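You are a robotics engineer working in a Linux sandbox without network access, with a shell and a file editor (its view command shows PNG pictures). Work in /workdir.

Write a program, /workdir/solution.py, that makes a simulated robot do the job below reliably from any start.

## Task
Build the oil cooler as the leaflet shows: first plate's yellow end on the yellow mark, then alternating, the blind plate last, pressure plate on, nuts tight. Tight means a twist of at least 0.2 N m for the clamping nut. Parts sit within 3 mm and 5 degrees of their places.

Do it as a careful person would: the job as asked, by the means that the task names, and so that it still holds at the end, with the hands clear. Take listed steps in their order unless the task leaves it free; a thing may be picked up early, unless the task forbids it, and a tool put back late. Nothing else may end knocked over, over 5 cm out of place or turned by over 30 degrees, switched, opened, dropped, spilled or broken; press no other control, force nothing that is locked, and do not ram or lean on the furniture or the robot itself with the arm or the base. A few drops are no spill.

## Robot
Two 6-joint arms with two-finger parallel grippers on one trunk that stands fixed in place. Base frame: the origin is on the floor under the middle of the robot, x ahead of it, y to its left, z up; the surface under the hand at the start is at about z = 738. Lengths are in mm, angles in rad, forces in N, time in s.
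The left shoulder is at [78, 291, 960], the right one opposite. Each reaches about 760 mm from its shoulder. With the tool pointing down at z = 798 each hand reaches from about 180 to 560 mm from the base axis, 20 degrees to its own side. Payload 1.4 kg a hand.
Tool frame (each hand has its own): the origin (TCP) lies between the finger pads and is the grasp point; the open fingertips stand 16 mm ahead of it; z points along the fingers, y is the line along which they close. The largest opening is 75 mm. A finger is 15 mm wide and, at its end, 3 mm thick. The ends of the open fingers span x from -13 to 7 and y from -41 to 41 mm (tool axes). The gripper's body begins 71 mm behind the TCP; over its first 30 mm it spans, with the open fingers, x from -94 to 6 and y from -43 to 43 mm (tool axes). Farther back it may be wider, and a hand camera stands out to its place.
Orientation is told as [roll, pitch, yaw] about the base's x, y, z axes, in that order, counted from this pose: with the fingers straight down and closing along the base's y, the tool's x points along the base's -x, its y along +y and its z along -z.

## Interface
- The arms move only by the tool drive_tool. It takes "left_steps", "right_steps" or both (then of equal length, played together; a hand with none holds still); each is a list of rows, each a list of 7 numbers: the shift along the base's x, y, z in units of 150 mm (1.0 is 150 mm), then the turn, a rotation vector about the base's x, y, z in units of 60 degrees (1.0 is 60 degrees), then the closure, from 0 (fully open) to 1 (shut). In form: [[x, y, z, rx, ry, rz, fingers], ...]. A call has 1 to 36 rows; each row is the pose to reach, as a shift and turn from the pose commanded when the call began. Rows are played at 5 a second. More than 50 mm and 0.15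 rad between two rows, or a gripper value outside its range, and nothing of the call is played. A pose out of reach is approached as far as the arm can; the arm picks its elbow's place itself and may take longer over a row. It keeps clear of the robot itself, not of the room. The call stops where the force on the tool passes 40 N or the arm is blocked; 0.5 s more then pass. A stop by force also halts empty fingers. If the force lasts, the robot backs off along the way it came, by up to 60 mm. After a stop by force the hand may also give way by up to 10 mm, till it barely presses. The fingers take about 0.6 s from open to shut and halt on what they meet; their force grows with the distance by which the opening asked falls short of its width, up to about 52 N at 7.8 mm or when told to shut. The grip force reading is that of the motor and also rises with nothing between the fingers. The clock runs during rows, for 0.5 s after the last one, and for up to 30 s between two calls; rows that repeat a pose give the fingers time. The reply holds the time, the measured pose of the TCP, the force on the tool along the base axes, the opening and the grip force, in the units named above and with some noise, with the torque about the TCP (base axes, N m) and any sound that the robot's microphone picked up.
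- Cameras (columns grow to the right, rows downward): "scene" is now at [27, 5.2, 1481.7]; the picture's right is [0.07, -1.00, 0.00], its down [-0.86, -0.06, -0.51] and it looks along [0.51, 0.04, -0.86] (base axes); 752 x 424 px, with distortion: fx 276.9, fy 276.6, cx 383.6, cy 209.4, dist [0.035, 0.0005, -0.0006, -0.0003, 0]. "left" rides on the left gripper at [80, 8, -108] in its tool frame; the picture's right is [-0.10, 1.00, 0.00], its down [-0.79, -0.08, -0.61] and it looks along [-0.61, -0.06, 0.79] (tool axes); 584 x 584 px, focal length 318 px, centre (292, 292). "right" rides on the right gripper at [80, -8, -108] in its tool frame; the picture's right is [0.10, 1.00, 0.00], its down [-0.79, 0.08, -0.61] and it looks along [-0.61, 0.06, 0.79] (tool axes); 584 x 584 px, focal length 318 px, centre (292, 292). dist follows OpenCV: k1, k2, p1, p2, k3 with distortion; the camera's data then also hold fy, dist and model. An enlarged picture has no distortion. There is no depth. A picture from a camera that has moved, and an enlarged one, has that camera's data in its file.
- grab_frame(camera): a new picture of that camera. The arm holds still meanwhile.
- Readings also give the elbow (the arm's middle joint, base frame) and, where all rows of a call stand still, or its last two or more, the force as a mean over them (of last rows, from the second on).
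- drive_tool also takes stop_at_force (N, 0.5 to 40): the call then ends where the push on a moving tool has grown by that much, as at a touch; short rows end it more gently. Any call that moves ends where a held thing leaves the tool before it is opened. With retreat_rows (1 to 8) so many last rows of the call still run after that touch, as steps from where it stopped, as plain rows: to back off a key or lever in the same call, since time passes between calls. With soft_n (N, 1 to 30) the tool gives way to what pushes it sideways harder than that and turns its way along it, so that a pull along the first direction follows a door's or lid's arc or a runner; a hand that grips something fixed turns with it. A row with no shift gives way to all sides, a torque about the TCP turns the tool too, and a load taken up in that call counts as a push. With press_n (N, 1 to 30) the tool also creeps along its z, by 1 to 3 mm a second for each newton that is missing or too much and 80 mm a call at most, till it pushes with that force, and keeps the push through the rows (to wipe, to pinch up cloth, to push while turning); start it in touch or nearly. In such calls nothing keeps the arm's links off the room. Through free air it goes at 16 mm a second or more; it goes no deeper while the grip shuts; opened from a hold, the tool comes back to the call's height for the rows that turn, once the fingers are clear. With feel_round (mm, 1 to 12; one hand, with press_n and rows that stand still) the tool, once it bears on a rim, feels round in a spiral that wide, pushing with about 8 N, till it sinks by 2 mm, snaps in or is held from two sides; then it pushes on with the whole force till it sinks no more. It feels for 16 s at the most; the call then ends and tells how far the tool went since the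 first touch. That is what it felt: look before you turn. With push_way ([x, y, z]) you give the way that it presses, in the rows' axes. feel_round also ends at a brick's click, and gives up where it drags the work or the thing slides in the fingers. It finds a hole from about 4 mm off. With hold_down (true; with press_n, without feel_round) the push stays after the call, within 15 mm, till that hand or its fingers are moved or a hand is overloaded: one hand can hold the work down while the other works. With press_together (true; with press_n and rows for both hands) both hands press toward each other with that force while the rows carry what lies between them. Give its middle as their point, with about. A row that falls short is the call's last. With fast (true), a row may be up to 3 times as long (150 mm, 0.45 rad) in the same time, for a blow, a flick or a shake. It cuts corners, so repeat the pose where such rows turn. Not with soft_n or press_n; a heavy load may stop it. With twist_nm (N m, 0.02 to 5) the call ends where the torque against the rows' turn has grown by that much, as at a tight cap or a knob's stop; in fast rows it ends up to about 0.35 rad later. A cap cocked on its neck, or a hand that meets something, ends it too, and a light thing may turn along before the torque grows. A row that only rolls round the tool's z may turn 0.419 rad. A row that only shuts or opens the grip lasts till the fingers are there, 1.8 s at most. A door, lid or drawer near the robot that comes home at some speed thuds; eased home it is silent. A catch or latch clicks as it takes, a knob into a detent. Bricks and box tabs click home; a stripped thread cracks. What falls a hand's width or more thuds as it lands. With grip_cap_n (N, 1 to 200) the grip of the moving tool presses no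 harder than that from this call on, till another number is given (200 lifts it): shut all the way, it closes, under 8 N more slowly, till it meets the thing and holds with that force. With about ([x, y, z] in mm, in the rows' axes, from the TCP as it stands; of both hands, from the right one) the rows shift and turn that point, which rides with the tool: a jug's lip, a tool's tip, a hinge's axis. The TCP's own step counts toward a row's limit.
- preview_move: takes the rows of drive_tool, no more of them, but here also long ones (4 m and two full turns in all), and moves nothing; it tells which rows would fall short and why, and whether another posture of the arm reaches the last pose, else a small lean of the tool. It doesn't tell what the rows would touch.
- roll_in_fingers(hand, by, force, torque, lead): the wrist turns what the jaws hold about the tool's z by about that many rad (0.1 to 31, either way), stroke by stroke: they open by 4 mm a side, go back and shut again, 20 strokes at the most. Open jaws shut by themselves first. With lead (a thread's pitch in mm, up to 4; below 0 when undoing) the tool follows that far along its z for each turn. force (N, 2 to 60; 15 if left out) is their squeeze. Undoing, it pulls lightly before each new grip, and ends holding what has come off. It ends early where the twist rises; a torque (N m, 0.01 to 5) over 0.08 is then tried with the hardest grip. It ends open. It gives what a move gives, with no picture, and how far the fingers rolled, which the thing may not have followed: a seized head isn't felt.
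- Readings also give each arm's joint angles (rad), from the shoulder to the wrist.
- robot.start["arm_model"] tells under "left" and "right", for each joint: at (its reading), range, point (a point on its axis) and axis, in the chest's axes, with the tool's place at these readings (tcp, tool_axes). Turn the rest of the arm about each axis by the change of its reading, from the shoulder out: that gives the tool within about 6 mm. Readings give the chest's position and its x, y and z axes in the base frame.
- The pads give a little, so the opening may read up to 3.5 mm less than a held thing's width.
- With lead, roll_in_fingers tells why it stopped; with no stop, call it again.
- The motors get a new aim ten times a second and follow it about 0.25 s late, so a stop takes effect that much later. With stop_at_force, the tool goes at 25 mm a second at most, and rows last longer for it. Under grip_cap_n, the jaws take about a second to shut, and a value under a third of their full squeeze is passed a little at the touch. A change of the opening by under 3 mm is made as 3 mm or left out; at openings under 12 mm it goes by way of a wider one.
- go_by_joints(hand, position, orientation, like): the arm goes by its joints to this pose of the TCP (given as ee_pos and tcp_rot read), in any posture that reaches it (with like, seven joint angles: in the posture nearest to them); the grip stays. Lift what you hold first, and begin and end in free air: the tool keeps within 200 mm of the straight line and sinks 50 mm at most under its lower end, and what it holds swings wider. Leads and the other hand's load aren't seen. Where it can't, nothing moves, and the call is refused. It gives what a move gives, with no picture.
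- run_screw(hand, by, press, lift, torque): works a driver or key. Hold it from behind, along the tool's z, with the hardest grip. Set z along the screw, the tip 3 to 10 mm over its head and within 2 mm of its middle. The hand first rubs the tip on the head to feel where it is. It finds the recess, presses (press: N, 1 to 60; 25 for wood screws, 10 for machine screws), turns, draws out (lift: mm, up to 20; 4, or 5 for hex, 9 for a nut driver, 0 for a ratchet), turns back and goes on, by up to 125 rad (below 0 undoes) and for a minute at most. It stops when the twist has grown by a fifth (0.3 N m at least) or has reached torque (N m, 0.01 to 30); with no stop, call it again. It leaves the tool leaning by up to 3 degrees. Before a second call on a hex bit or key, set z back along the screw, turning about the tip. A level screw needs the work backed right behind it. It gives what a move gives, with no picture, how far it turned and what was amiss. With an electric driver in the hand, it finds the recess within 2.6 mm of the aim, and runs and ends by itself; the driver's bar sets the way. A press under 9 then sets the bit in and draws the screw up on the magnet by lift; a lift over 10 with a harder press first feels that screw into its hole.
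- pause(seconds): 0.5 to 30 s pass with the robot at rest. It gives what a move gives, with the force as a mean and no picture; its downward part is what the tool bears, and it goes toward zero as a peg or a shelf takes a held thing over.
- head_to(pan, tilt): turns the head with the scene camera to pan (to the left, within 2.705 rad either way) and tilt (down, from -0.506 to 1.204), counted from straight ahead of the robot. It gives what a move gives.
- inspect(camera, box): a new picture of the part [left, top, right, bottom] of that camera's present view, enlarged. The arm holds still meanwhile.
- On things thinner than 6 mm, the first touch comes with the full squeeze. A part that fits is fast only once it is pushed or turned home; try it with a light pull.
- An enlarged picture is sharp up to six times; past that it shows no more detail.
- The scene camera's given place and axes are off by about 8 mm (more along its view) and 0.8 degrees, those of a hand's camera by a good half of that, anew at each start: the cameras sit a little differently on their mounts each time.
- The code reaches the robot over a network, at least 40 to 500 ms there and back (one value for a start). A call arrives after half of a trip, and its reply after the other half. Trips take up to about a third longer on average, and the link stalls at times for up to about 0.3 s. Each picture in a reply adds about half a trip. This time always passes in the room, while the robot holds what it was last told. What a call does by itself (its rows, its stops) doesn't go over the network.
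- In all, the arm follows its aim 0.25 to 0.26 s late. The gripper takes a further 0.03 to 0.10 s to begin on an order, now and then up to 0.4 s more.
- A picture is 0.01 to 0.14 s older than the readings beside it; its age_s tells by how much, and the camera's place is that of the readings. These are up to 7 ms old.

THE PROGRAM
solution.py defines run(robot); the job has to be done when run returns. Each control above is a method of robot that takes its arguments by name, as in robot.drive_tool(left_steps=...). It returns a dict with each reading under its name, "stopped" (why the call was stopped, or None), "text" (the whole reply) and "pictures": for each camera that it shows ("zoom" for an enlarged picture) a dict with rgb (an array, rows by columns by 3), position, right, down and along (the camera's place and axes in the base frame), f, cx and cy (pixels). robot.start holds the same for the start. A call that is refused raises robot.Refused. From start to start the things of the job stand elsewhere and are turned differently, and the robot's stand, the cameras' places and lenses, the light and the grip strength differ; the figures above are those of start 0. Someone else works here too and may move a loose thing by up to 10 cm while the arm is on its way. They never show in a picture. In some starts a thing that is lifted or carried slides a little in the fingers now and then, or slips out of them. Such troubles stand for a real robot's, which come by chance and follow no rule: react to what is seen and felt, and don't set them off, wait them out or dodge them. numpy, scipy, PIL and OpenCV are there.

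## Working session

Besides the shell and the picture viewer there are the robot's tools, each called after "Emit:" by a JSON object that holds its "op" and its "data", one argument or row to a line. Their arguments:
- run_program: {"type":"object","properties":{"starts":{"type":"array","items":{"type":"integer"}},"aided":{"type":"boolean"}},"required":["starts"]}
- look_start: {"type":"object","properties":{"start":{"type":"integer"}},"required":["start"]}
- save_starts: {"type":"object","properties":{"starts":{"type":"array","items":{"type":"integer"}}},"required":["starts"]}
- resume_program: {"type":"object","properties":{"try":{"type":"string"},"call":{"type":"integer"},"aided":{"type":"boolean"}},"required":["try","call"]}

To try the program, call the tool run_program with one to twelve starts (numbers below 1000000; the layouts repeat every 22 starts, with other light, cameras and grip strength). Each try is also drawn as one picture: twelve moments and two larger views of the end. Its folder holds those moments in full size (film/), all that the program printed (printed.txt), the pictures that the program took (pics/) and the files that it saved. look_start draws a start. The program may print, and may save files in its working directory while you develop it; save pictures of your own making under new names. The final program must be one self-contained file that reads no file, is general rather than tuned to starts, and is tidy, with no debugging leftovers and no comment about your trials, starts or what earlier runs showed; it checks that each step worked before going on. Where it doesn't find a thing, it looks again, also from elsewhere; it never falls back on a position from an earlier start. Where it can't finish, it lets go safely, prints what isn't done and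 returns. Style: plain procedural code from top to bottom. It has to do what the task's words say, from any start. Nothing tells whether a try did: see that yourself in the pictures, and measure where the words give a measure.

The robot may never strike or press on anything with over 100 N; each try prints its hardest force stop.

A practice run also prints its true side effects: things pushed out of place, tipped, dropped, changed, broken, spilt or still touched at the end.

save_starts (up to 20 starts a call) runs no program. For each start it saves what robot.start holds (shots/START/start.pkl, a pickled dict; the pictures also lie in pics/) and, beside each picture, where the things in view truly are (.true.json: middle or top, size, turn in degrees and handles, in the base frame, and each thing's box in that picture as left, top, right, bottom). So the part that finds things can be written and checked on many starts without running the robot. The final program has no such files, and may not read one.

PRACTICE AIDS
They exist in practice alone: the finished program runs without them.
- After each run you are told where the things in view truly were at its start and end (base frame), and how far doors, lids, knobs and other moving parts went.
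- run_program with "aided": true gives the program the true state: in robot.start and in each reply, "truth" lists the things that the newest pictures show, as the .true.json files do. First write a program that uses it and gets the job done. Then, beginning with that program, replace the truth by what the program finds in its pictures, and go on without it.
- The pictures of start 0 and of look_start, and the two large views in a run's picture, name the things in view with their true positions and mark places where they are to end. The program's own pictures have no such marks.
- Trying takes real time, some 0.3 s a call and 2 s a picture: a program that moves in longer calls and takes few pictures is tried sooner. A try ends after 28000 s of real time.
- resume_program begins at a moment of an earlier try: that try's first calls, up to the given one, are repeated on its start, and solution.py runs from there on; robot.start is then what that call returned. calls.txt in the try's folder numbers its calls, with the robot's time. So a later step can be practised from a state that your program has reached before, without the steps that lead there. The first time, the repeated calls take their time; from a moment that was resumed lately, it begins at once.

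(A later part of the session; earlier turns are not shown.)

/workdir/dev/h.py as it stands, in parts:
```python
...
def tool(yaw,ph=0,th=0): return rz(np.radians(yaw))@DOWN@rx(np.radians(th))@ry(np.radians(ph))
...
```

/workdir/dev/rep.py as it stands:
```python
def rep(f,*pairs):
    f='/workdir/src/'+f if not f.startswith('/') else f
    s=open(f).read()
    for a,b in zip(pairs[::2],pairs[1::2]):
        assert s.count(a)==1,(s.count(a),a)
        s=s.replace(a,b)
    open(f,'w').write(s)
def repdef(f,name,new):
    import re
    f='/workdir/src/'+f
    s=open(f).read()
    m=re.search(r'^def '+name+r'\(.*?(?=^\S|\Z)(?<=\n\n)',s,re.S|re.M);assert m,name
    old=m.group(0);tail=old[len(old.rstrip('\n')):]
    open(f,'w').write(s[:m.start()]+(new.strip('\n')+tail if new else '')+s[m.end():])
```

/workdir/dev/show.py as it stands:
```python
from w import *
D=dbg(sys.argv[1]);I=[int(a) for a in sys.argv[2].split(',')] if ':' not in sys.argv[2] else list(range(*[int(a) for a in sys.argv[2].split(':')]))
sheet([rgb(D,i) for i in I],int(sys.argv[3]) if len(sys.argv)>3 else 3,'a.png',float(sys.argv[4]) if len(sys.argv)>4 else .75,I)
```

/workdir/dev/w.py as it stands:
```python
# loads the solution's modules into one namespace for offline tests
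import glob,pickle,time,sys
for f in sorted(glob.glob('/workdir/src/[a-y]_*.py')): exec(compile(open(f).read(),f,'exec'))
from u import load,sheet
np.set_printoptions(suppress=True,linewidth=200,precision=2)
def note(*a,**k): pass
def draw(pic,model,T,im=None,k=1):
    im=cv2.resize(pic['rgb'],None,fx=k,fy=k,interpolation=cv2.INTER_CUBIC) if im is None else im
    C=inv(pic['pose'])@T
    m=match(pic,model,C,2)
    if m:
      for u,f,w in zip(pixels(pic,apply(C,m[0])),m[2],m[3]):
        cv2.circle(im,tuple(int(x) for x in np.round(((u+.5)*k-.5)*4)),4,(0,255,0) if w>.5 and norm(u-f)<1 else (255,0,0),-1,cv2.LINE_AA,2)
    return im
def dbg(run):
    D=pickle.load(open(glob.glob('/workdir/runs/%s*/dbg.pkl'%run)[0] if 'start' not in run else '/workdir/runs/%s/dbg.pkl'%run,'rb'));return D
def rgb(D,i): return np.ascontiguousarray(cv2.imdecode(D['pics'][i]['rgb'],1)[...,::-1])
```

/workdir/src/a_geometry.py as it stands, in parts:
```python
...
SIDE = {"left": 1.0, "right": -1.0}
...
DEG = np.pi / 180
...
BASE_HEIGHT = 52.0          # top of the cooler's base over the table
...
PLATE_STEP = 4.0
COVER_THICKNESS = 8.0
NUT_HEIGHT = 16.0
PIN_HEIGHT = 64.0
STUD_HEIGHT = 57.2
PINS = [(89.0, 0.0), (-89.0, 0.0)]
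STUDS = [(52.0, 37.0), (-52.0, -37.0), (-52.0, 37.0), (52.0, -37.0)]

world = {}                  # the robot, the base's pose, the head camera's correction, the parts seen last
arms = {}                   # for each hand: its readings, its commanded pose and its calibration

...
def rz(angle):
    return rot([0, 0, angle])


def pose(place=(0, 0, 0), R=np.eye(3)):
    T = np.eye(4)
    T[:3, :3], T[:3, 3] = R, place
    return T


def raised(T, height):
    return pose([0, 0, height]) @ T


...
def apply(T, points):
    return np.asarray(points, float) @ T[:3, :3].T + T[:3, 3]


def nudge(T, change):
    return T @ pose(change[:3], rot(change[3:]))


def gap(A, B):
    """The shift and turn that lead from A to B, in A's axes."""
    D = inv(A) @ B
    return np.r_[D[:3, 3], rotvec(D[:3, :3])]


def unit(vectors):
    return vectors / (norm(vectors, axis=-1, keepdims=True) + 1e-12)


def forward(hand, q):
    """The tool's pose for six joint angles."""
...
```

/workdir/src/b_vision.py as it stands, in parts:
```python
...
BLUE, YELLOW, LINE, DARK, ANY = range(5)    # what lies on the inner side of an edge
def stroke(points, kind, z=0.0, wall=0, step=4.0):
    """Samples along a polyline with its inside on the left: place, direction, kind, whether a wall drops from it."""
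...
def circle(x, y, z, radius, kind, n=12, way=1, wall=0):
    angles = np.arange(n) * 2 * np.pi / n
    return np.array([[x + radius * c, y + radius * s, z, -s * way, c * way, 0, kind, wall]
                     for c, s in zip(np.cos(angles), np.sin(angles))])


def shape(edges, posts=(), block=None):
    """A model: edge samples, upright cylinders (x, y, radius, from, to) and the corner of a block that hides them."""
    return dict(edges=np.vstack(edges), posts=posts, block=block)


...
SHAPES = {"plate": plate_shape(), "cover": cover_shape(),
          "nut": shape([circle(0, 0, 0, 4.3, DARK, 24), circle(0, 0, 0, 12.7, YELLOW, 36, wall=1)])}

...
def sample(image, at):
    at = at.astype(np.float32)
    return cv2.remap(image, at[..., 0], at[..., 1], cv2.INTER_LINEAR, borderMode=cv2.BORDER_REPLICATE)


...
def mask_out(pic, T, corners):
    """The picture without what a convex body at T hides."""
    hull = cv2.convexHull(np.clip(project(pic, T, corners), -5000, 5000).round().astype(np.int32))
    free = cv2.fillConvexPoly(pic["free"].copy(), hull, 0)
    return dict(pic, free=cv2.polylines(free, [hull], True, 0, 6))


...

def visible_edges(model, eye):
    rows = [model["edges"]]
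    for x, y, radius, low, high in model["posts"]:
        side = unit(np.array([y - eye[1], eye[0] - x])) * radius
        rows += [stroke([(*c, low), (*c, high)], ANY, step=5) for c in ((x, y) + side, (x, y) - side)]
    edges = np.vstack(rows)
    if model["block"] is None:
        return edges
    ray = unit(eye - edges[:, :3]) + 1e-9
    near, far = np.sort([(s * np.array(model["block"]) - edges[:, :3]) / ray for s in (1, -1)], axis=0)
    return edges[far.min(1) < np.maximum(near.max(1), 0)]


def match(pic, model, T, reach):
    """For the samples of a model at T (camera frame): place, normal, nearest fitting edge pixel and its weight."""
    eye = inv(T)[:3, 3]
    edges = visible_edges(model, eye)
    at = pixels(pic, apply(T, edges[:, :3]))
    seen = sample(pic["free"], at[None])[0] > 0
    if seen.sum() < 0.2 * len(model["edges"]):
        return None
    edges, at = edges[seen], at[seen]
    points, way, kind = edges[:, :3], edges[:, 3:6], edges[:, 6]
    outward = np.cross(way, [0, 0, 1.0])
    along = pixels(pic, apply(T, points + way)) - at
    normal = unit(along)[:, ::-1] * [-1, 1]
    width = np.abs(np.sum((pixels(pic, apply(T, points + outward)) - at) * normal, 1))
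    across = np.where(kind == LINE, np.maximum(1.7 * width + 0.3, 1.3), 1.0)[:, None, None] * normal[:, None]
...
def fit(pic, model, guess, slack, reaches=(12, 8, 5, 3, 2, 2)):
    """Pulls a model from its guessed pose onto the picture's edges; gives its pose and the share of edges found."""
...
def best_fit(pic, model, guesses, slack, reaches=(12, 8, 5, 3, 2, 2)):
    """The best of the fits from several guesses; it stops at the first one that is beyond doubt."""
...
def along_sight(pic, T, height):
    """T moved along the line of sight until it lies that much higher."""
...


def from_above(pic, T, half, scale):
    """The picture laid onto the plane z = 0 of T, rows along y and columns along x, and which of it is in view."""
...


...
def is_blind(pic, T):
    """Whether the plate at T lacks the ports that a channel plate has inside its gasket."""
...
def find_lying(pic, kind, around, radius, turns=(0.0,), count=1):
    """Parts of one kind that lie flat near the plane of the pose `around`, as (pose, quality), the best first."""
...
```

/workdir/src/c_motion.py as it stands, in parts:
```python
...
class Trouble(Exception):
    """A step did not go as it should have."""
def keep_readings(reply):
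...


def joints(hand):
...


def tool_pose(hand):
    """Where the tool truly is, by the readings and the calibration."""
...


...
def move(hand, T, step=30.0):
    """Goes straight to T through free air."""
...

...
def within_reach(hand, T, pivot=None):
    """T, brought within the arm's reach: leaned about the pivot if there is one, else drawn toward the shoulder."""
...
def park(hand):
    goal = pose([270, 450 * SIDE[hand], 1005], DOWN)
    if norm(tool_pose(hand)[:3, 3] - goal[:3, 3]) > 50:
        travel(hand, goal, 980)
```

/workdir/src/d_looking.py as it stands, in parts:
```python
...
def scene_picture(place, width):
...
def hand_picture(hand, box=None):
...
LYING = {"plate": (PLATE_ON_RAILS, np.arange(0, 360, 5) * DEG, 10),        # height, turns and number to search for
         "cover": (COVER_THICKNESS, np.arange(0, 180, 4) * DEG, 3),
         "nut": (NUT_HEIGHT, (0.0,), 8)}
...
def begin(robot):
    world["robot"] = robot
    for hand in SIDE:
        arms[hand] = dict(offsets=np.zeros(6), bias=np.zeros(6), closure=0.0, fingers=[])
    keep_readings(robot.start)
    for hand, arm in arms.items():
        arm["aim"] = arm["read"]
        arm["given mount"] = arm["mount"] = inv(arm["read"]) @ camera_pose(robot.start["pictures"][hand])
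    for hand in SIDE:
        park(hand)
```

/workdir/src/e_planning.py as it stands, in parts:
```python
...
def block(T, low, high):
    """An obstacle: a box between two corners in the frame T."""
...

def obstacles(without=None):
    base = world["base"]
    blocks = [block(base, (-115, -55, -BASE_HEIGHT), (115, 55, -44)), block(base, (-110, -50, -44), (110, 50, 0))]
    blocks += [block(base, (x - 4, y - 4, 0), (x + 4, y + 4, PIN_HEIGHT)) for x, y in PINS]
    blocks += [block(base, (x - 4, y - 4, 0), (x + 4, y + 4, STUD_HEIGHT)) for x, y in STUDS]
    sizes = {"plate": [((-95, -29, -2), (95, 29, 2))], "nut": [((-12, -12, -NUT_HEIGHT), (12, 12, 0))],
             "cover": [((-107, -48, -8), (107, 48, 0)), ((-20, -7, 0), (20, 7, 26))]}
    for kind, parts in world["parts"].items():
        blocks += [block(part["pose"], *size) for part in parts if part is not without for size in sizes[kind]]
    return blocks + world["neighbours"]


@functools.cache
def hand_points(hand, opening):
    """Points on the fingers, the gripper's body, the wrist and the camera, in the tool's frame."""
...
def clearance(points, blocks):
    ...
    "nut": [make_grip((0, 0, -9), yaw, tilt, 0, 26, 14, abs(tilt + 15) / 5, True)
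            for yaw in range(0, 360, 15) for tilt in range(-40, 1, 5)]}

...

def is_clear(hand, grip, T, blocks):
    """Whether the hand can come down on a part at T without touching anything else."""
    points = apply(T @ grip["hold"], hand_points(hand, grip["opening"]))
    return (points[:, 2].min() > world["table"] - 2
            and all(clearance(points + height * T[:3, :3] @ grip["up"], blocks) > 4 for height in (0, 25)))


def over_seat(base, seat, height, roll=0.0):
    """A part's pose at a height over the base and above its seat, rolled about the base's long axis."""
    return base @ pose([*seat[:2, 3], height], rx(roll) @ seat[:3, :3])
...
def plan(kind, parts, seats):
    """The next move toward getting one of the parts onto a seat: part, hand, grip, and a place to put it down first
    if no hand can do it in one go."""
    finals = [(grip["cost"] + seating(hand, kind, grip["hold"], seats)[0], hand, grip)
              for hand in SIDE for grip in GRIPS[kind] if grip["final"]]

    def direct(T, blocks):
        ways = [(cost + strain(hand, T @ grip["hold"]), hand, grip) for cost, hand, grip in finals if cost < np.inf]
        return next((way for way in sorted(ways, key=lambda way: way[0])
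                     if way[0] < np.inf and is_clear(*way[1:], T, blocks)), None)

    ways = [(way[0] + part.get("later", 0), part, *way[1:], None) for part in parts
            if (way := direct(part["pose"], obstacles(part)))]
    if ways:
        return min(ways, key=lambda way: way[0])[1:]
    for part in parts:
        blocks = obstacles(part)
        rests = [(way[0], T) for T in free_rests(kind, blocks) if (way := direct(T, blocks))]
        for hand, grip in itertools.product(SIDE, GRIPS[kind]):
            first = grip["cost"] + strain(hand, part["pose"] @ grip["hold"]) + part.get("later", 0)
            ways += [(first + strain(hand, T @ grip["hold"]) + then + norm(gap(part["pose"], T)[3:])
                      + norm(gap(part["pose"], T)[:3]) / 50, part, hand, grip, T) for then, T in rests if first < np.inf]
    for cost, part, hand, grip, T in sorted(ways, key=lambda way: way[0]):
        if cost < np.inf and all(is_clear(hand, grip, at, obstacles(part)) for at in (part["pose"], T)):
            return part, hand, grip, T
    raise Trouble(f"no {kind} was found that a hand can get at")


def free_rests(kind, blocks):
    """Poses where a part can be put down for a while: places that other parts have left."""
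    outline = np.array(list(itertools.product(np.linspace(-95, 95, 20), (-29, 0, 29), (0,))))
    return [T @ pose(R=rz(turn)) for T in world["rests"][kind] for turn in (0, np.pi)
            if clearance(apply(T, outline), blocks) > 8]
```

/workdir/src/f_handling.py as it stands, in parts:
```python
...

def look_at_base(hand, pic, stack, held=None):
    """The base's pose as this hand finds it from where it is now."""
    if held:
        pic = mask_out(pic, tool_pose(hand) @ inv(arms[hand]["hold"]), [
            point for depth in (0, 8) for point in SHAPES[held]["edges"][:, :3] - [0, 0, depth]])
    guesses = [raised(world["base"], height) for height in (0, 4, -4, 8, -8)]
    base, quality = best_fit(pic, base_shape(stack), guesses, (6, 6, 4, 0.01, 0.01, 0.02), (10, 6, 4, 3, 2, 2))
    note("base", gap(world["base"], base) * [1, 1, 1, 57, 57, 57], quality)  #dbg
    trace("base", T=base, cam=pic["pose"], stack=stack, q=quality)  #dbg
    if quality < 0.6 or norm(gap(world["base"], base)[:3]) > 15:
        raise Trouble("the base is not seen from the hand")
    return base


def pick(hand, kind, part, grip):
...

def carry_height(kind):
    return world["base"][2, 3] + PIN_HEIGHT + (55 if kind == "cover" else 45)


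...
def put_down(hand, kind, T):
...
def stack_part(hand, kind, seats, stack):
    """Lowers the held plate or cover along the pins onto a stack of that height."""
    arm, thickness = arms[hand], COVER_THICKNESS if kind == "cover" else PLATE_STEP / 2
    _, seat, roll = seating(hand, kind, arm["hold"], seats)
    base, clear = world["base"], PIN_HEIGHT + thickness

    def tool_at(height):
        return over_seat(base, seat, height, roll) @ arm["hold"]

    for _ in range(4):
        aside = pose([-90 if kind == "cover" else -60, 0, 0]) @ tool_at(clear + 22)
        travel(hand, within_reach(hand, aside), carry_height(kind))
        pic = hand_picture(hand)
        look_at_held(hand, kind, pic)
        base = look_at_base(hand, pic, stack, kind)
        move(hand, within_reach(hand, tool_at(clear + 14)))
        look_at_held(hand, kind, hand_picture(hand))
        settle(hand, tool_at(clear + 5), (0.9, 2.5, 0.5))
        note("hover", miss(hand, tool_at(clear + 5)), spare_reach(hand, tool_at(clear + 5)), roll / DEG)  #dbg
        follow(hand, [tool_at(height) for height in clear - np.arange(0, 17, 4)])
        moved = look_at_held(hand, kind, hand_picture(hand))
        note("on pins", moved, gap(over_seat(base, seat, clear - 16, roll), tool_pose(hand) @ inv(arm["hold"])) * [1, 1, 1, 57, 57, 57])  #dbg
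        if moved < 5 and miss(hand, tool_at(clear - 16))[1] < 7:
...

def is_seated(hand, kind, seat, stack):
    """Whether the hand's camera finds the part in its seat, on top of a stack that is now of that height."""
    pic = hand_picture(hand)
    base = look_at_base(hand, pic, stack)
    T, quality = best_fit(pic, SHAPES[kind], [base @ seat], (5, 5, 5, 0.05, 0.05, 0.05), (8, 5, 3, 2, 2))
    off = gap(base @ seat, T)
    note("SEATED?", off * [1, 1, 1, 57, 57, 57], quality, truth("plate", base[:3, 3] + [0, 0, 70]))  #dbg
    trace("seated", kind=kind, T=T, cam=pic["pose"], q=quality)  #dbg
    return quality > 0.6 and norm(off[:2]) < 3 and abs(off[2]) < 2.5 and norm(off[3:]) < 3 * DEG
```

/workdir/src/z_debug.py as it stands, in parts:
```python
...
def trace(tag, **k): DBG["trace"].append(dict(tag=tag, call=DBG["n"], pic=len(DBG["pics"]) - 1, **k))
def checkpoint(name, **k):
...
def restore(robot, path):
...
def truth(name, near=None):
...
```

View /workdir/dev/a.png

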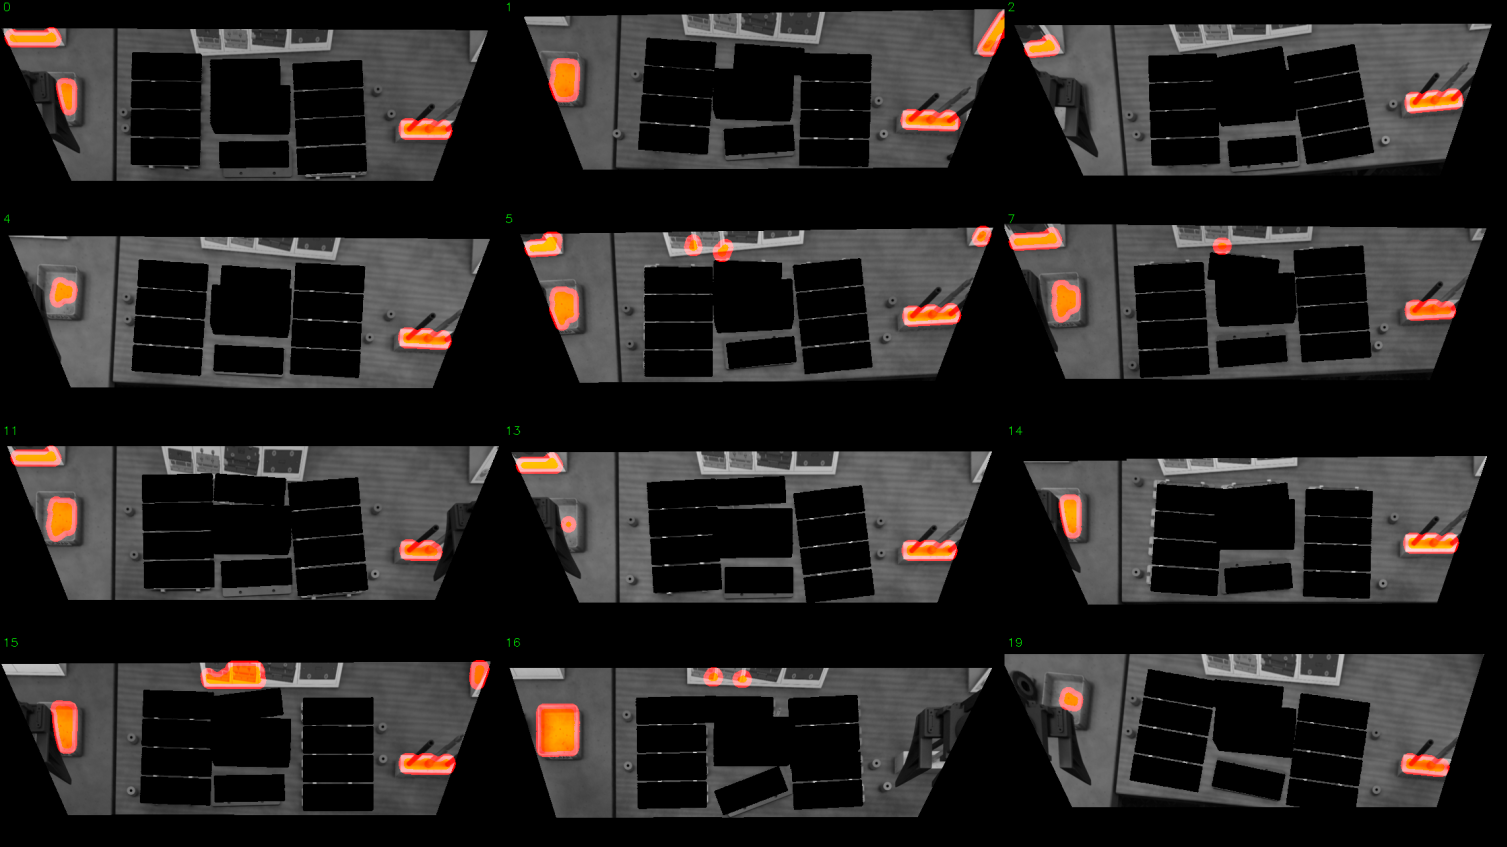

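```bash
cd /workdir/dev && cat > ed.py <<'E'
from rep import *
repdef('b_vision.py','visible_edges','''
def visible_edges(model, eye):
    rows = [model["edges"]]
    for x, y, radius, low, high in model["posts"]:
        side = unit(np.array([y - eye[1], eye[0] - x])) * radius
        rows += [stroke([(*c, low), (*c, high)], ANY, step=5) for c in ((x, y) + side, (x, y) - side)]
    edges = np.vstack(rows)
    if model["block"] is None:
        return edges
    ray = unit(eye - edges[:, :3]) + 1e-9
    near, far = np.sort([(s * np.array(model["block"]) - edges[:, :3]) / ray for s in (1, -1)], axis=0)
    return edges[far.min(1) < np.maximum(near.max(1), 0)]
''')
repdef('b_vision.py','base_shape','''
def base_shape(top=None, with_top=True):
    """The cooler's base. A top part, given as (kind, pose), hides what is under it and may lend its own edges."""
    edges = [stroke([(84, 50), (-105, 50), (-110, 45), (-110, -45), (-105, -50), (84, -50)], BLUE, wall=1, step=5),
             stroke([(84, -50), (84, 50)], BLUE),
             stroke([(84, -50), (110, -50), (110, 50), (84, 50)], YELLOW, wall=1)]
    edges += [circle(x, y, PIN_HEIGHT, 1.5, ANY, 6) for x, y in PINS]
    edges += [circle(x, y, STUD_HEIGHT, 2.15, ANY, 6) for x, y in STUDS]
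    posts = [(x, y, 4.4, 20, 50) for x, y in PINS] + [(x, y, 4.0, 25, 50) for x, y in STUDS]
    if top is None:
        return shape(edges + [circle(x, y, 0, 7.2, BLUE, 10, -1) for x in (67, -67) for y in (14.5, -14.5)], posts)
    kind, T = top
    if with_top:
        own = SHAPES[kind]["edges"]
        edges.append(np.c_[apply(T, own[:, :3]), own[:, 3:6] @ T[:3, :3].T, own[:, 6:]])
    return shape(edges, posts, (*BODIES[kind][0][1][:2], T[2, 3] - 1.5))
''')
rep('a_geometry.py','''
world = {}''','''BODIES = {"plate": [((-95, -29, -2), (95, 29, 2))],       # the boxes that a part fills, by two corners each
          "cover": [((-107, -48, -COVER_THICKNESS), (107, 48, 0)), ((-20, -7, 0), (20, 7, 26))],
          "nut": [((-12, -12, -NUT_HEIGHT), (12, 12, 0))]}

world = {}''','NUT_HEIGHT = 16.0\n','NUT_HEIGHT = 16.0\nCOVER_TOP = 9 * PLATE_STEP + COVER_THICKNESS\n')
rep('b_vision.py','''    if seen.sum() < 0.2 * len(model["edges"]):''','''    if seen.sum() < max(20, 0.2 * len(edges)):''',
 'circle(0, 0, 0, 4.3, DARK, 24), circle(0, 0, 0, 12.7,','circle(0, 0, 0, 4.1, DARK, 24), circle(0, 0, 0, 13.0,')
rep('c_motion.py','[270, 450 * SIDE[hand], 1005]','[190, 530 * SIDE[hand], 1005]')
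repdef('d_looking.py','survey','''
def survey():
    """Finds the loose parts with the head camera, both arms out of the way; gives the pictures."""
    for hand in SIDE:
        park(hand)
    base = world["base"]
    middles = [pose([500, base[1, 3] + side, world["table"]]) for side in (0, 340, -340)]
    pics = [scene_picture(middle[:3, 3], 780) for middle in middles]
    world["parts"] = {kind: [] for kind in LYING}
    for kind, (height, turns, count) in LYING.items():
        seen = [(abs(T[1, 3] - middle[1, 3]), T, pic) for middle, pic in zip(middles, pics)
                for T, _ in find_lying(pic, kind, raised(middle, height), (280, 340), turns, count)]
        for _, T, pic in sorted(seen, key=lambda sight: sight[0]):
            known = any(norm(T[:3, 3] - part["pose"][:3, 3]) < 15 for part in world["parts"][kind])
            on_cooler = any(np.all(np.abs(gap(base, along_sight(pic, T, base[2, 3] + up - T[2, 3]))[:2]) < (110, 45))
                            for up in range(0, 80, 10))
            if not known and not (on_cooler and (kind == "nut" or T[2, 3] > base[2, 3] - 10)):
                world["parts"][kind].append(dict(pose=T, blind=kind == "plate" and is_blind(pic, T)))
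    note("SURVEY", [(kind, [(p["pose"], p["blind"]) for p in parts]) for kind, parts in world["parts"].items()])  #dbg
    return pics


def map_clutter(pics):
    """Notes how much room to leave over the bright things, such as racks and leaflets, that are no part of the job."""
    def disc(cells):
        return cv2.getStructuringElement(cv2.MORPH_ELLIPSE, (cells, cells))

    middle, green = pose([500, world["base"][1, 3], world["table"] + 30]), 0
    for pic in pics:
        for to_block, half in obstacles():
            pic = mask_out(pic, inv(to_block), list(itertools.product(*zip(-half - 6, half + 6))))
        top, free = from_above(pic, middle, (320, 760), 2.0)
        green = np.maximum(green, top[..., 1] * free)
    bright = cv2.morphologyEx(np.uint8(green > 1.4 * np.median(green[green > 0])), cv2.MORPH_CLOSE, disc(15))
    cv2.drawContours(bright, cv2.findContours(bright, cv2.RETR_EXTERNAL, cv2.CHAIN_APPROX_NONE)[0], -1, 1, -1)
    bright = cv2.morphologyEx(bright, cv2.MORPH_OPEN, disc(19))
    heights = 40.0 * cv2.dilate(bright, disc(7)) + 135.0 * cv2.erode(bright, disc(11))
    world["clutter"] = middle[:2, 3] - (322, 762), np.float32(np.pad(heights, 1))
    cv2.imwrite("clutter.png", np.uint8(np.dstack([green, green, np.maximum(green, 255 * (heights > 0))])))  #dbg
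''')
repdef('e_planning.py','obstacles','''
def obstacles(without=None):
    """The cooler as far as it is built, and the loose parts."""
    base = world["base"]
    blocks = [block(base, (-115, -55, -BASE_HEIGHT), (115, 55, -44)), block(base, (-110, -50, -44), (110, 50, 0))]
    blocks += [block(base, (x - 4, y - 4, 0), (x + 4, y + 4, PIN_HEIGHT)) for x, y in PINS]
    blocks += [block(base, (x - 4, y - 4, 0), (x + 4, y + 4, STUD_HEIGHT)) for x, y in STUDS]
    placed = [(kind, part["pose"]) for kind, parts in world["parts"].items() for part in parts if part is not without]
    if world["top"]:
        placed.append((world["top"][0], base @ world["top"][1]))
    return blocks + [block(T, *corners) for kind, T in placed for corners in BODIES[kind]]
''')
repdef('e_planning.py','is_clear','''
def is_clear(hand, grip, T, blocks):
    """Whether the hand can come down on a part at T without touching anything else."""
    points = apply(T @ grip["hold"], hand_points(hand, grip["opening"]))
    corner, heights = world["clutter"]
    floor = world["table"] + sample(heights, (points[None, :, :2] - corner)[..., ::-1] / 2)[0]
    return (np.all(points[:, 2] > floor - 2)
            and all(clearance(points + height * T[:3, :3] @ grip["up"], blocks) > 4 for height in (0, 25)))
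''')
rep('e_planning.py','''for yaw in range(0, 360, 15) for tilt in range(-40, 1, 5)]}''','''for yaw in range(0, 360, 15) for tilt in (0, -8, -15, -22, -28, -34, -40)]}''')
repdef('e_planning.py','free_rests','''
def free_rests(kind, blocks):
    """Poses where a part can be put down for a while: places that other parts have left."""
    (left, near, _), (right, far, _) = BODIES[kind][0]
    outline = list(itertools.product(np.linspace(left, right, 20), np.linspace(near, far, 5), (0,)))
    return [T @ pose(R=rz(turn)) for T in world["rests"][kind] if clearance(apply(T, outline), blocks) > 8
            for turn in np.arange(0, 360, 45 if kind == "nut" else 180) * DEG]
''')
rep('d_looking.py','''    world["robot"] = robot
''','''    world.update(robot=robot, top=None)
''','closure=0.0, fingers=[])','closure=0.0, fingers=[], grip=None)')
repdef('f_handling.py','look_at_base','''
def look_at_base(hand, pic, model, held=None):
    """The base's pose as this hand finds it from where it is now."""
    if held:
        corners = list(itertools.product(*zip(*BODIES[held][0])))
        pic = mask_out(pic, tool_pose(hand) @ inv(arms[hand]["hold"]), corners)
    guesses = [raised(world["base"], height) for height in (0, 4, -4, 8, -8)]
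    base, quality = best_fit(pic, model, guesses, (6, 6, 4, 0.01, 0.01, 0.02), (10, 6, 4, 3, 2, 2))
    note("base", gap(world["base"], base) * [1, 1, 1, 57, 57, 57], quality)  #dbg
    trace("base", T=base, cam=pic["pose"], model=model, q=quality)  #dbg
    if quality < 0.55 or norm(gap(world["base"], base)[:3]) > 15:
        raise Trouble("the base is not seen from the hand")
    return base
''')
rep('f_handling.py','''        aside = pose([-90 if kind == "cover" else -60, 0, 0]) @ tool_at(clear + 22)
''','''        aside = pose([-115 if kind == "cover" else -78, 0, 0]) @ stepped_back(tool_at(clear + 22), 60)
''','''look_at_base(hand, pic, stack, kind)''','''look_at_base(hand, pic, base_shape(world["top"]), kind)''',
'''def carry_height(kind):''','''def stepped_back(tool, distance):
    """The tool's pose shifted level, toward its camera's side."""
    return pose(distance * unit(tool[:3, 0] * [1, 1, 0])) @ tool


def carry_height(kind):''')
repdef('f_handling.py','is_seated','''
def is_seated(hand, kind, seat):
    """Whether the hand's camera finds the plate or cover in its seat; if so, it is the cooler's new top."""
    move(hand, within_reach(hand, raised(stepped_back(tool_pose(hand), 70), 20)))
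    pic = hand_picture(hand)
    base = look_at_base(hand, pic, base_shape((kind, seat), False))
    T, quality = best_fit(pic, SHAPES[kind], [base @ seat], (5, 5, 5, 0.05, 0.05, 0.05), (8, 5, 3, 2, 2))
    off = gap(base @ seat, T)
    note("SEATED?", off * [1, 1, 1, 57, 57, 57], quality, truth("plate", base[:3, 3] + [0, 0, 70]))  #dbg
    trace("seated", kind=kind, T=T, cam=pic["pose"], q=quality)  #dbg
    seated = quality > 0.6 and norm(off[:2]) < 3 and abs(off[2]) < 2.5 and norm(off[3:]) < 3 * DEG
    if seated:
        world["top"] = kind, nudge(seat, off * [1, 1, 0, 0, 0, 1]) if kind == "plate" else seat
    return seated
''')
E
python ed.py; cat > e6.py <<'E'
def run(robot):
    restore(robot, "/workdir/runs/014_start0/state_7.pkl")
    world["top"] = "plate", pose([0, 0, 30], rz(np.pi))
    hand = "left"
    T0 = within_reach(hand, raised(stepped_back(tool_pose(hand), 70), 20)); move(hand, T0)
    q0 = joints(hand)
    for d in (0, 0, 0, .1, .2, .3, .4, .6, .8, 1.2, 1.2, 1.0, .8, .6, .4, .2, 0, 0, 4, 0, -4, 0, 20, 0, 0, -10, 0, 0):
        move(hand, forward(hand, q0 + np.eye(6)[0] * -d * DEG)); 
        if abs(d) < 2:
            pic = hand_picture(hand); B, q = fit(pic, base_shape(world["top"]), world["base"], (6, 6, 4, .01, .01, .02)); 
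            note("play", d, (q0 - joints(hand))[0] / DEG, gap(world["base"], B) * [1, 1, 1, 57, 57, 57], q)
    map_clutter(survey())
    world["rests"].update(nut=[], cover=[])
    for k in (8, 9):
        kind = "plate" if k < 9 else "cover"
        seats = [pose([0, 0, 4 * k + 2], rz(np.pi * k))] if k < 9 else [pose([0, 0, 44], rz(a)) for a in (0, np.pi)]
        while True:
            part, hand, grip, rest = plan(kind, [p for p in world["parts"][kind] if p["blind"] == (k == 8)], seats)
            note("PLAN", k, part["pose"], hand, grip["hold"], rest if rest is not None else "")
            pick(hand, kind, part, grip)
            if rest is None: break
            put_down(hand, kind, rest); part["pose"] = rest
        world["parts"][kind] = [p for p in world["parts"][kind] if p is not part]
        seat = stack_part(hand, kind, seats, 4 * k)
        is_seated(hand, kind, seat)
        keep_readings(robot.pause(seconds=.5)); checkpoint(k)
    scene_picture(world["base"][:3, 3] + [270, 0, 80], 560)
E
cd /workdir && ./build.sh ../dev/e6.py; sed -n 255,260p runs/014_start0/calls.txt
```

```text
255 378.7 s drive_tool
256 380.2 s drive_tool
257 380.5 s grab_frame
258 382.0 s pause
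259 389.4 s drive_tool
260 389.6 s grab_frame
```

Emit:
{"op": "resume_program", "data": {
  "try": "014_start0",
  "call": 258,
  "aided": true
}}

```text
start 0: the program ran to its end; ended at 548 s after 143 calls; force stops 0; side effects: none; picture: runs/015_start0/film.png
truly, at the start (base frame, mm): channel plate middle [369.0, 332.0, 753.0], turned -91.0 degrees; channel plate middle [457.0, 331.0, 753.0], turned -91.0 degrees; channel plate middle [545.0, 330.0, 753.0], turned -91.0 degrees; channel plate middle [633.0, 328.0, 753.0], turned -91.0 degrees; channel plate middle [344.0, -184.0, 753.0], turned -87.0 degrees; channel plate middle [432.0, -180.0, 753.0], turned -87.0 degrees; channel plate middle [519.0, -176.0, 753.0], turned -87.0 degrees; channel plate middle [607.0, -172.0, 753.0], turned -87.0 degrees; blind plate middle [615.0, 84.0, 753.0], turned -89.0 degrees; pressure plate middle [360.0, 57.0, 754.0], turned -89.0 degrees; clamping nut middle [455.0, 468.0, 745.0], turned -85.0 degrees; clamping nut middle [505.0, 474.0, 745.0], turned -92.0 degrees; clamping nut middle [509.0, -356.0, 745.0], turned -89.0 degrees; clamping nut middle [584.0, -313.0, 745.0], turned -110.0 degrees; distance tube middle [452.0, -403.0, 820.0], turned -90.0 degrees; drive shaft middle [453.0, -461.0, 824.0], turned -90.0 degrees
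truly, at the end (base frame, mm): channel plate middle [507.0, 78.0, 795.0], turned 90.0 degrees; channel plate middle [506.0, 76.0, 791.0], turned -90.0 degrees; channel plate middle [506.0, 77.0, 799.0], turned -90.0 degrees; channel plate middle [507.0, 76.0, 807.0], turned -90.0 degrees; channel plate middle [506.0, 77.0, 811.0], turned 91.0 degrees; channel plate middle [507.0, 77.0, 815.0], turned -89.0 degrees; pressure plate middle [507.0, 76.0, 842.0], turned -90.0 degrees; clamping nut middle [509.0, -356.0, 745.0], turned -89.0 degrees; clamping nut middle [584.0, -313.0, 745.0], turned -110.0 degrees; plate rest middle [615.0, 84.0, 744.0], turned -89.0 degrees; plate rest middle [501.0, 330.0, 744.0], turned -91.0 degrees; retaining cap middle [356.0, -549.0, 745.0], turned -90.0 degrees; cooler leaflet middle [798.0, 48.0, 870.0], turned -87.0 degrees; filter candle middle [426.0, -601.0, 809.0], turned -90.0 degrees; distance tube middle [453.0, -519.0, 820.0], turned -90.0 degrees; drive shaft middle [453.0, -461.0, 824.0], turned -90.0 degrees
```

```bash
cd /workdir && cat runs/015_start0/notes.txt | cut -c1-260
```

```text
[c3 p0 239s] play 0 -0.20 [ 0.02  0.3  -0.44 -0.16  0.05 -0.29] 0.81
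[c5 p1 240s] play 0 -0.07 [ 0.92 -0.33 -0.43 -0.11  0.14 -0.15] 0.83
[c7 p2 241s] play 0 0.01 [ 1.18 -0.4  -0.48 -0.17  0.09 -0.14] 0.80
[c9 p3 242s] play 0.10 0.04 [ 1.13 -0.11 -1.06 -0.11  0.03 -0.15] 0.80
[c11 p4 243s] play 0.20 0.16 [ 1.32 -0.38 -0.82 -0.09  0.13 -0.15] 0.80
[c13 p5 244s] play 0.30 0.16 [ 1.34 -0.38 -0.83 -0.1   0.11 -0.15] 0.80
[c15 p6 245s] play 0.40 0.32 [ 1.45 -0.2  -0.78 -0.05  0.16 -0.15] 0.79
[c17 p7 246s] play 0.60 0.43 [ 1.38 -0.29 -0.88 -0.12  0.16 -0.11] 0.81
[c19 p8 247s] play 0.80 0.77 [ 1.29 -0.27 -0.97 -0.12  0.16 -0.15] 0.80
[c21 p9 248s] play 1.20 1.16 [ 1.35 -0.25 -0.85 -0.08  0.07 -0.13] 0.84
[c23 p10 249s] play 1.20 1.10 [ 0.86 -0.06 -0.63 -0.13  0.15 -0.2 ] 0.81
[c25 p11 250s] play 1.00 0.90 [-0.68  0.91 -0.97 -0.07  0.13 -0.4 ] 0.82
[c27 p12 251s] play 0.80 0.62 [-0.78  0.94 -0.66 -0.13  0.06 -0.42] 0.82
[c29 p13 252s] play 0.60 0.62 [-0.86  0.85 -0.74 -0.11  0.11 -0.41] 0.81
[c31 p14 252s] play 0.40 0.36 [-1.05  1.07 -0.54 -0.09  0.22 -0.43] 0.80
[c33 p15 253s] play 0.20 0.20 [-1.02  0.95 -0.85 -0.09  0.12 -0.43] 0.80
[c35 p16 254s] play 0 -0.05 [-0.9   0.63 -0.41 -0.14  0.14 -0.41] 0.80
[c37 p17 255s] play 0 0.12 [ 0.65  0.08 -0.53 -0.11  0.18 -0.2 ] 0.80
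[c40 p18 257s] play 0 -0.20 [-0.41  0.63 -1.03 -0.08  0.12 -0.32] 0.81
[c43 p19 258s] play 0 0.13 [ 0.63  0.04 -0.97 -0.04  0.25 -0.22] 0.78
[c46 p20 261s] play 0 -0.26 [-0.25  0.79 -0.94 -0.03  0.11 -0.36] 0.80
[c48 p21 262s] play 0 0.03 [ 1.28 -0.37 -0.76 -0.12  0.11 -0.13] 0.81
[c51 p22 263s] play 0 0.24 [ 0.06  0.1  -0.82 -0.1   0.13 -0.25] 0.80
[c53 p23 264s] play 0 0.02 [-1.01  0.78 -0.22 -0.14  0.11 -0.41] 0.80
[c58 p26 275s] SURVEY ((plate, (([616.55  75.2  757.9    0.04  -0.03  91.01], True))), (cover, (([360.63  51.04 750.87  -0.13   0.05  90.44], False))), (nut, (([459.88 460.07 758.79  -0.11   0.09   0.09], False), ([ 582.16 -321.28  758.81    0.06    0.1    -0.
[c58 p26 275s] PLAN 8 [616.55  75.2  757.9    0.04  -0.03  91.01] left [  95.15   17.75    6.4  -176.81  -19.97  178.91] [460.47 323.82 758.33  -0.02   0.03  88.57]
[c60 p27 280s] lying plate (([-0.44 -0.22 -0.35 -0.03 -0.04 -0.18], 0.95))
[c63 p28 281s] lying plate (([ 1.52 -0.43  0.45 -0.03 -0.02  0.16], 0.94))
[c68 p28 284s] down [1.16 0.64 0.33] 7.16
[c69 p28 285s] shut 22.20 23.57
[c71 p29 287s] held plate [ 0.34 -1.   -0.5  -0.07 -0.33 -0.15] 0.94 22.20
[c73 p30 292s] held plate [ 0.04  0.14  0.25 -0.17  0.21 -0.11] 0.94 22.20
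[c77 p30 297s] PLAN 8 [460.47 323.82 758.33  -0.02   0.03  88.57] left [  4.49  -0.     6.49 180.    26.    -0.  ] 
[c79 p31 300s] lying plate (([ 0.55 -0.67 -2.13  0.26  0.08 -0.02], 0.94))
[c81 p32 301s] lying plate (([-0.79 -0.28 -0.35  0.22 -0.02 -0.08], 0.82))
[c82 p32 302s] down [0.64 0.19 0.14] 43.92
[c83 p32 304s] shut 57.00 58.00
[c85 p33 306s] held plate [-0.21 -0.19  0.43  0.04 -0.01  0.01] 0.85 57.00
[c87 p34 310s] held plate [-0.   -0.02  0.02  0.09 -0.03 -0.02] 0.82 57.00
[c87 p34 310s] base [-0.87 -0.27 -2.55 -0.37  0.57 -0.54] 0.75
[c89 p35 313s] held plate [ 0.03  0.08  0.03 -0.12 -0.01  0.01] 0.84 57.00
[c91 p35 315s] hover [0.84 1.45 0.19] 35.46 0.00
[c93 p36 317s] held plate [-0.02 -0.    0.01 -0.01  0.07 -0.01] 0.83 57.00
[c93 p36 317s] on pins 0.14 [ 1.42 -0.23 -0.34  0.18 -0.13 -0.03]
[c94 p36 319s] low 6.66 [1.14 2.2  0.11]
[c98 p37 322s] base [ 0.41 -0.19 -0.07 -0.08  0.17 -0.1 ] 0.81
[c98 p37 322s] SEATED? [ 0.69  0.15 -0.59  0.14  0.19 -0.31] 0.86 (((506.00, 78.00, 823.00), -90.00, 0))
[c99 p37 323s] CHECKPOINT 8
[c99 p37 323s] PLAN 9 [360.63  51.04 750.87  -0.13   0.05  90.44] left [  5.28  -0.    20.15 180.    30.    -0.  ] 
[c101 p38 325s] lying cover (([-2.14  0.27 -0.85  0.21  0.35 -0.05], 0.97))
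[c103 p39 326s] lying cover (([ 1.07 -0.56 -0.16  0.12  0.11  0.08], 0.94))
[c104 p39 327s] down [0.87 0.14 0.22] 190.30
[c105 p39 328s] shut 13.80 14.00
[c107 p40 330s] held cover [-0.49  0.19  0.17 -0.37  0.63  0.34] 0.90 13.80
[c109 p41 333s] held cover [ 0.16 -0.13  0.11  0.47  0.14 -0.1 ] 0.77 13.80
[c109 p41 333s] base [-1.33  0.79 -1.13  0.17  0.32 -0.16] 0.80
[c111 p42 336s] held cover [-0.74  0.02 -0.27 -0.17  0.1  -0.03] 0.87 13.80
[c119 p42 343s] hover [20.96  4.13  4.38] 30.76 0.00
[c121 p43 346s] held cover [-0.16 -0.02  0.07 -0.    0.82  0.12] 0.88 13.80
[c121 p43 346s] on pins 1.49 [18.21 15.16 13.29  2.87 -2.91  0.77]
[c124 p44 349s] held cover [ 0.9  -0.07  0.41  0.19 -0.05 -0.15] 0.79 13.80
[c124 p44 349s] base [-0.2   0.34 -0.6   0.31  0.28 -0.01] 0.80
[c126 p45 351s] held cover [-0.92  0.08 -0.43 -0.22  0.07  0.18] 0.87 13.80
[c134 p45 356s] hover [1.47 2.94 0.27] 28.06 0.00
[c136 p46 359s] held cover [ 0.73 -0.08  0.09  0.16  0.11  0.  ] 0.77 13.80
[c136 p46 359s] on pins 1.04 [-0.01  0.17 -4.74  0.26 -0.01 -0.09]
[c137 p46 361s] low -3.00 [1.75 2.96 0.31]
[c141 p47 366s] base [-0.29  0.27 -0.17 -0.08  0.2  -0.15] 0.99
[c141 p47 366s] SEATED? [-0.97 -0.25 -1.02  0.08  0.19  0.02] 0.86 (((507.00, 76.00, 842.00), -90.00, 0))
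[c142 p47 367s] CHECKPOINT 9
[c143 p48 367s] END 547.80
```

```bash
cd /workdir/dev && cat > tr.py <<'E'
from w import *
D=dbg(sys.argv[1]);a,b=int(sys.argv[2]),int(sys.argv[3])
for t in D['trace']:
    if t['tag']=='follow' and a<=t['call']<=b:
        h=t['hand'];G=forward(h,t['q']);E=forward(h,t['end']);r=D['calls'][t['call']-1][2]
        print(t['call'],h[0],t['n'],(G[:3,3]-D['world']['base'][:3,3]).round(),'err',(E-G)[:3,3].round(1),'dq',((t['q']-t['end'])*1000).round(),'bias',(t['bias']*1000).round(),'w',t['way'].astype(int),r[h+'_ft_force'],r[h+'_torque'])
E
python tr.py 015_start0 100 141; python show.py 015_start0 37,41,42,43,47 3 0.6; python - <<'E'
import sys;sys.path.insert(0,'/workdir/dev')
from w import *
D=dbg('015_start0');a=cv2.imread('a.png');b=cv2.resize(rgb(D,48)[...,::-1],(a.shape[1],int(a.shape[1]*424/752)))
cv2.imwrite('a.png',np.vstack([a,b]))
E
```

```text
100 l 11 [-147.  -13.   21.] err [-1.  -1.   0.1] dq [-1. -2.  3. -4.  5. -1.] bias [ 1.  0. -8.  4. -2. -1.] w [ 1  1  1 -1  1  1] [-1.3, 0.5, 2.8] [0.04, 0.03, -0.01]
102 l 2 [-147.  -15.   -5.] err [ 0.5  0.5 -0.6] dq [ 2. -4.  4. -4.  1.  2.] bias [ 0.  0. -8.  4. -1. -2.] w [-1  1  1 -1 -1  0] [-0.4, -1.0, 1.2] [0.02, 0.03, 0.02]
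104 l 3 [-147.  -14.  -25.] err [-0.2  0.8  0.1] dq [ 1.  1.  1. -5. -2. -1.] bias [ 1. -1. -7.  3. -1. -2.] w [-1  1  1 -1 -1  0] [0.8, -0.6, 1.7] [0.04, 0.03, 0.02]
106 l 3 [-147.  -13.   -6.] err [ -9.7   7.9 -11.1] dq [ -1. -22.  -9. -22. -11.   2.] bias [ 1. -1. -7.  3. -1. -2.] w [ 0 -1 -1  1  0  0] [-0.2, 0.4, -6.1] [0.02, 0.0, -0.01]
108 l 10 [-114.   66.  113.] err [ -3.4   7.4 -10.4] dq [  3. -16. -15.  -2. -27.   1.] bias [ 1. -2. -8.  2. -1. -2.] w [-1  1  1 -1 -1 -1] [1.3, -0.1, -3.0] [0.08, 0.04, 0.04]
110 l 5 [ -0.   5. 104.] err [-12.5  17.9 -11.7] dq [ 11. -12. -13. -63. -38.   1.] bias [  1.  -4. -10.   1.  -3.  -1.] w [ 1  1 -1  1 -1  1] [2.2, 3.3, -1.9] [0.02, -0.04, -0.1]
112 l 2 [ 0.  6. 95.] err [-13.   17.1  -4.2] dq [ 10.  -0.  -4. -75. -38.   3.] bias [  3.  -6. -12.  -1.  -4.  -1.] w [ 1 -1  1 -1 -1  0] [-6.1, 5.9, -1.9] [-0.1, -0.14, -0.07]
113 l 2 [ 0.  6. 95.] err [-12.9  17.   -4. ] dq [ 10.  -1.  -2. -76. -38.   3.] bias [  4.  -6. -12.  -2.  -6.  -1.] w [ 1  0 -1 -1 -1  0] [-2.0, 5.0, -1.6] [-0.08, -0.04, -0.11]
114 l 2 [ 0.  6. 95.] err [-12.8  17.   -3.8] dq [  9.   1.  -5. -73. -39.   2.] bias [  6.  -6. -13.  -4.  -8.  -1.] w [ 1 -1 -1 -1 -1  0] [-3.5, 4.3, -2.5] [-0.06, -0.02, -0.14]
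115 l 2 [ 0.  6. 95.] err [-13.1  16.8  -4.5] dq [  9.  -0.  -5. -73. -38.   3.] bias [  7.  -6. -14.  -6. -10.  -1.] w [ 1  1 -1 -1 -1  0] [-6.4, 6.7, -1.5] [-0.05, -0.01, -0.18]
116 l 2 [ 0.  6. 95.] err [-12.9  16.8  -4. ] dq [  9.  -1.  -2. -76. -38.   3.] bias [  8.  -6. -14.  -8. -12.  -1.] w [ 1  0 -1 -1 -1  0] [-3.9, 6.0, -1.9] [-0.03, -0.06, -0.17]
117 l 2 [ 0.  6. 95.] err [-12.6  16.9  -3.3] dq [  9.  -2.   2. -79. -40.   4.] bias [ 10.  -6. -15. -10. -13.  -1.] w [ 1 -1 -1 -1 -1  0] [1.0, 4.7, -0.5] [-0.2, 0.03, -0.1]
118 l 2 [ 0.  6. 95.] err [-12.9  16.9  -3.6] dq [  8.   1.  -4. -74. -41.   3.] bias [ 11.  -6. -14. -11. -15.  -1.] w [ 1 -1  1 -1 -1  0] [-3.8, 6.1, -2.4] [-0.05, -0.08, -0.08]
119 l 2 [ 0.  6. 95.] err [-12.8  16.6  -4.1] dq [  8.  -1.  -2. -76. -40.   4.] bias [ 12.  -6. -15. -13. -17.  -1.] w [ 1  1 -1 -1 -1  0] [-11.5, 7.6, -2.0] [-0.09, -0.14, -0.02]
120 l 5 [-0.  6. 74.] err [-13.8  17.3  13.6] dq [   8.   22.   27. -120.  -41.    3.] bias [ 14.  -6. -15. -15. -19.  -1.] w [ 1  1  1 -1 -1  1] [-0.3, 4.7, 10.3] [0.37, -0.12, -0.27]
122 l 1 [  0.   6. 104.] err [-12.4  16.6 -11.6] dq [  7.  -5. -25. -50. -42.   4.] bias [ 14.  -6. -15. -15. -19.  -1.] w [ 1  1 -1  1 -1  0] [-5.3, 5.8, -4.3] [0.0, -0.02, -0.08]
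123 l 6 [-115.   66.  112.] err [-3.4 -3.8 -7.4] dq [-13. -18.  -5.   5.   1.   0.] bias [ 15.  -7. -17. -17. -21.  -1.] w [-1  1  1 -1 -1 -1] [1.2, -0.6, -3.0] [0.05, 0.07, 0.03]
125 l 5 [  1.   6. 104.] err [-2.8 -5.6 -8.3] dq [-13. -15.  -4.   8.  -2.   4.] bias [ 13.  -9. -18. -16. -21.  -1.] w [ 1  1 -1  1  1  1] [-8.6, 4.1, -5.3] [-0.01, -0.06, 0.01]
127 l 1 [ 1.  7. 96.] err [-1.  -4.9 -1.3] dq [-10.  -6.   6.   1.  -1.  -1.] bias [ 11. -10. -19. -15. -21.  -1.] w [-1 -1  1 -1 -1  0] [-0.5, 0.1, -4.3] [0.07, -0.03, 0.03]
128 l 1 [ 1.  7. 96.] err [-1.8 -3.3 -3. ] dq [-8. -4. -4.  5. -2. -1.] bias [ 10. -11. -18. -15. -21.  -1.] w [-1 -1  1  0  0  0] [3.6, -1.4, -2.5] [0.04, 0.03, 0.02]
129 l 1 [ 1.  7. 96.] err [-2.  -3.2 -2.5] dq [-8. -5. -0.  0. -1. -0.] bias [  8. -12. -18. -15. -21.  -1.] w [-1 -1 -1  1  0  0] [-3.0, 1.0, -5.5] [0.05, -0.01, -0.01]
130 l 1 [ 1.  7. 96.] err [-1.3 -3.3 -3.2] dq [-7. -4. -5.  8. -0. -0.] bias [  7. -13. -18. -15. -21.  -1.] w [-1 -1  0  0  0  0] [-2.8, 1.4, -5.4] [0.05, -0.01, 0.03]
131 l 1 [ 1.  7. 96.] err [-0.5 -2.7 -0.5] dq [-6. -6.  8. -3. -1. -0.] bias [  6. -13. -18. -15. -21.  -1.] w [-1 -1 -1  1  0  0] [1.2, -1.2, -5.5] [0.06, 0.02, 0.03]
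132 l 1 [ 1.  7. 96.] err [-0.3 -1.7 -4. ] dq [-4. -4. -8. 11. -1. -0.] bias [  5. -14. -17. -15. -21.  -1.] w [-1 -1  1 -1  0  0] [2.0, -1.2, -3.9] [0.06, 0.0, 0.0]
133 l 1 [ 1.  7. 96.] err [-1.1 -1.4 -3.8] dq [-4. -5. -5.  5. -1. -0.] bias [  5. -15. -18. -13. -21.  -1.] w [-1 -1 -1  1  0  0] [-1.0, -0.9, -5.7] [0.05, -0.05, -0.04]
134 l 1 [ 1.  7. 96.] err [-0.6 -1.4 -2.9] dq [-3. -7.  1.  2.  1.  0.] bias [  4. -16. -19. -13. -21.  -1.] w [-1 -1 -1  1  0  0] [-1.6, 0.2, -6.0] [0.04, -0.04, -0.05]
135 l 5 [ 1.  7. 75.] err [ 0.2 -0.6 -4. ] dq [-1. -5. -6. 11. -1. -1.] bias [  4. -17. -19. -12. -21.  -1.] w [-1  1  1 -1  0  0] [0.7, -0.7, -2.5] [0.05, 0.02, 0.03]
137 l 3 [ 0.  6. 60.] err [ 0.7 -1.6  3. ] dq [-1. -1. 13. -8.  5. -0.] bias [  4. -17. -19. -12. -21.  -1.] w [ 0  1  1 -1  0  0] [3.2, -1.4, 2.1] [0.35, 0.02, -0.02]
139 l 4 [  3.   3. 106.] err [ 6.4 -5.1 12.6] dq [-1. 15. 15. 16. 10. -0.] bias [  4. -17. -19. -12. -21.  -1.] w [ 0 -1 -1  1  0  0] [-5.0, 1.5, -2.1] [0.0, -0.06, 0.03]
140 l 3 [ 12.  68. 138.] err [ 5.1 -4.5 12.6] dq [-1. 17. 12. 15. 16. -1.] bias [  4. -17. -19. -12. -21.  -1.] w [-1 -1  1  1 -1 -1] [7.1, -1.4, 1.4] [0.03, 0.08, 0.04]
```

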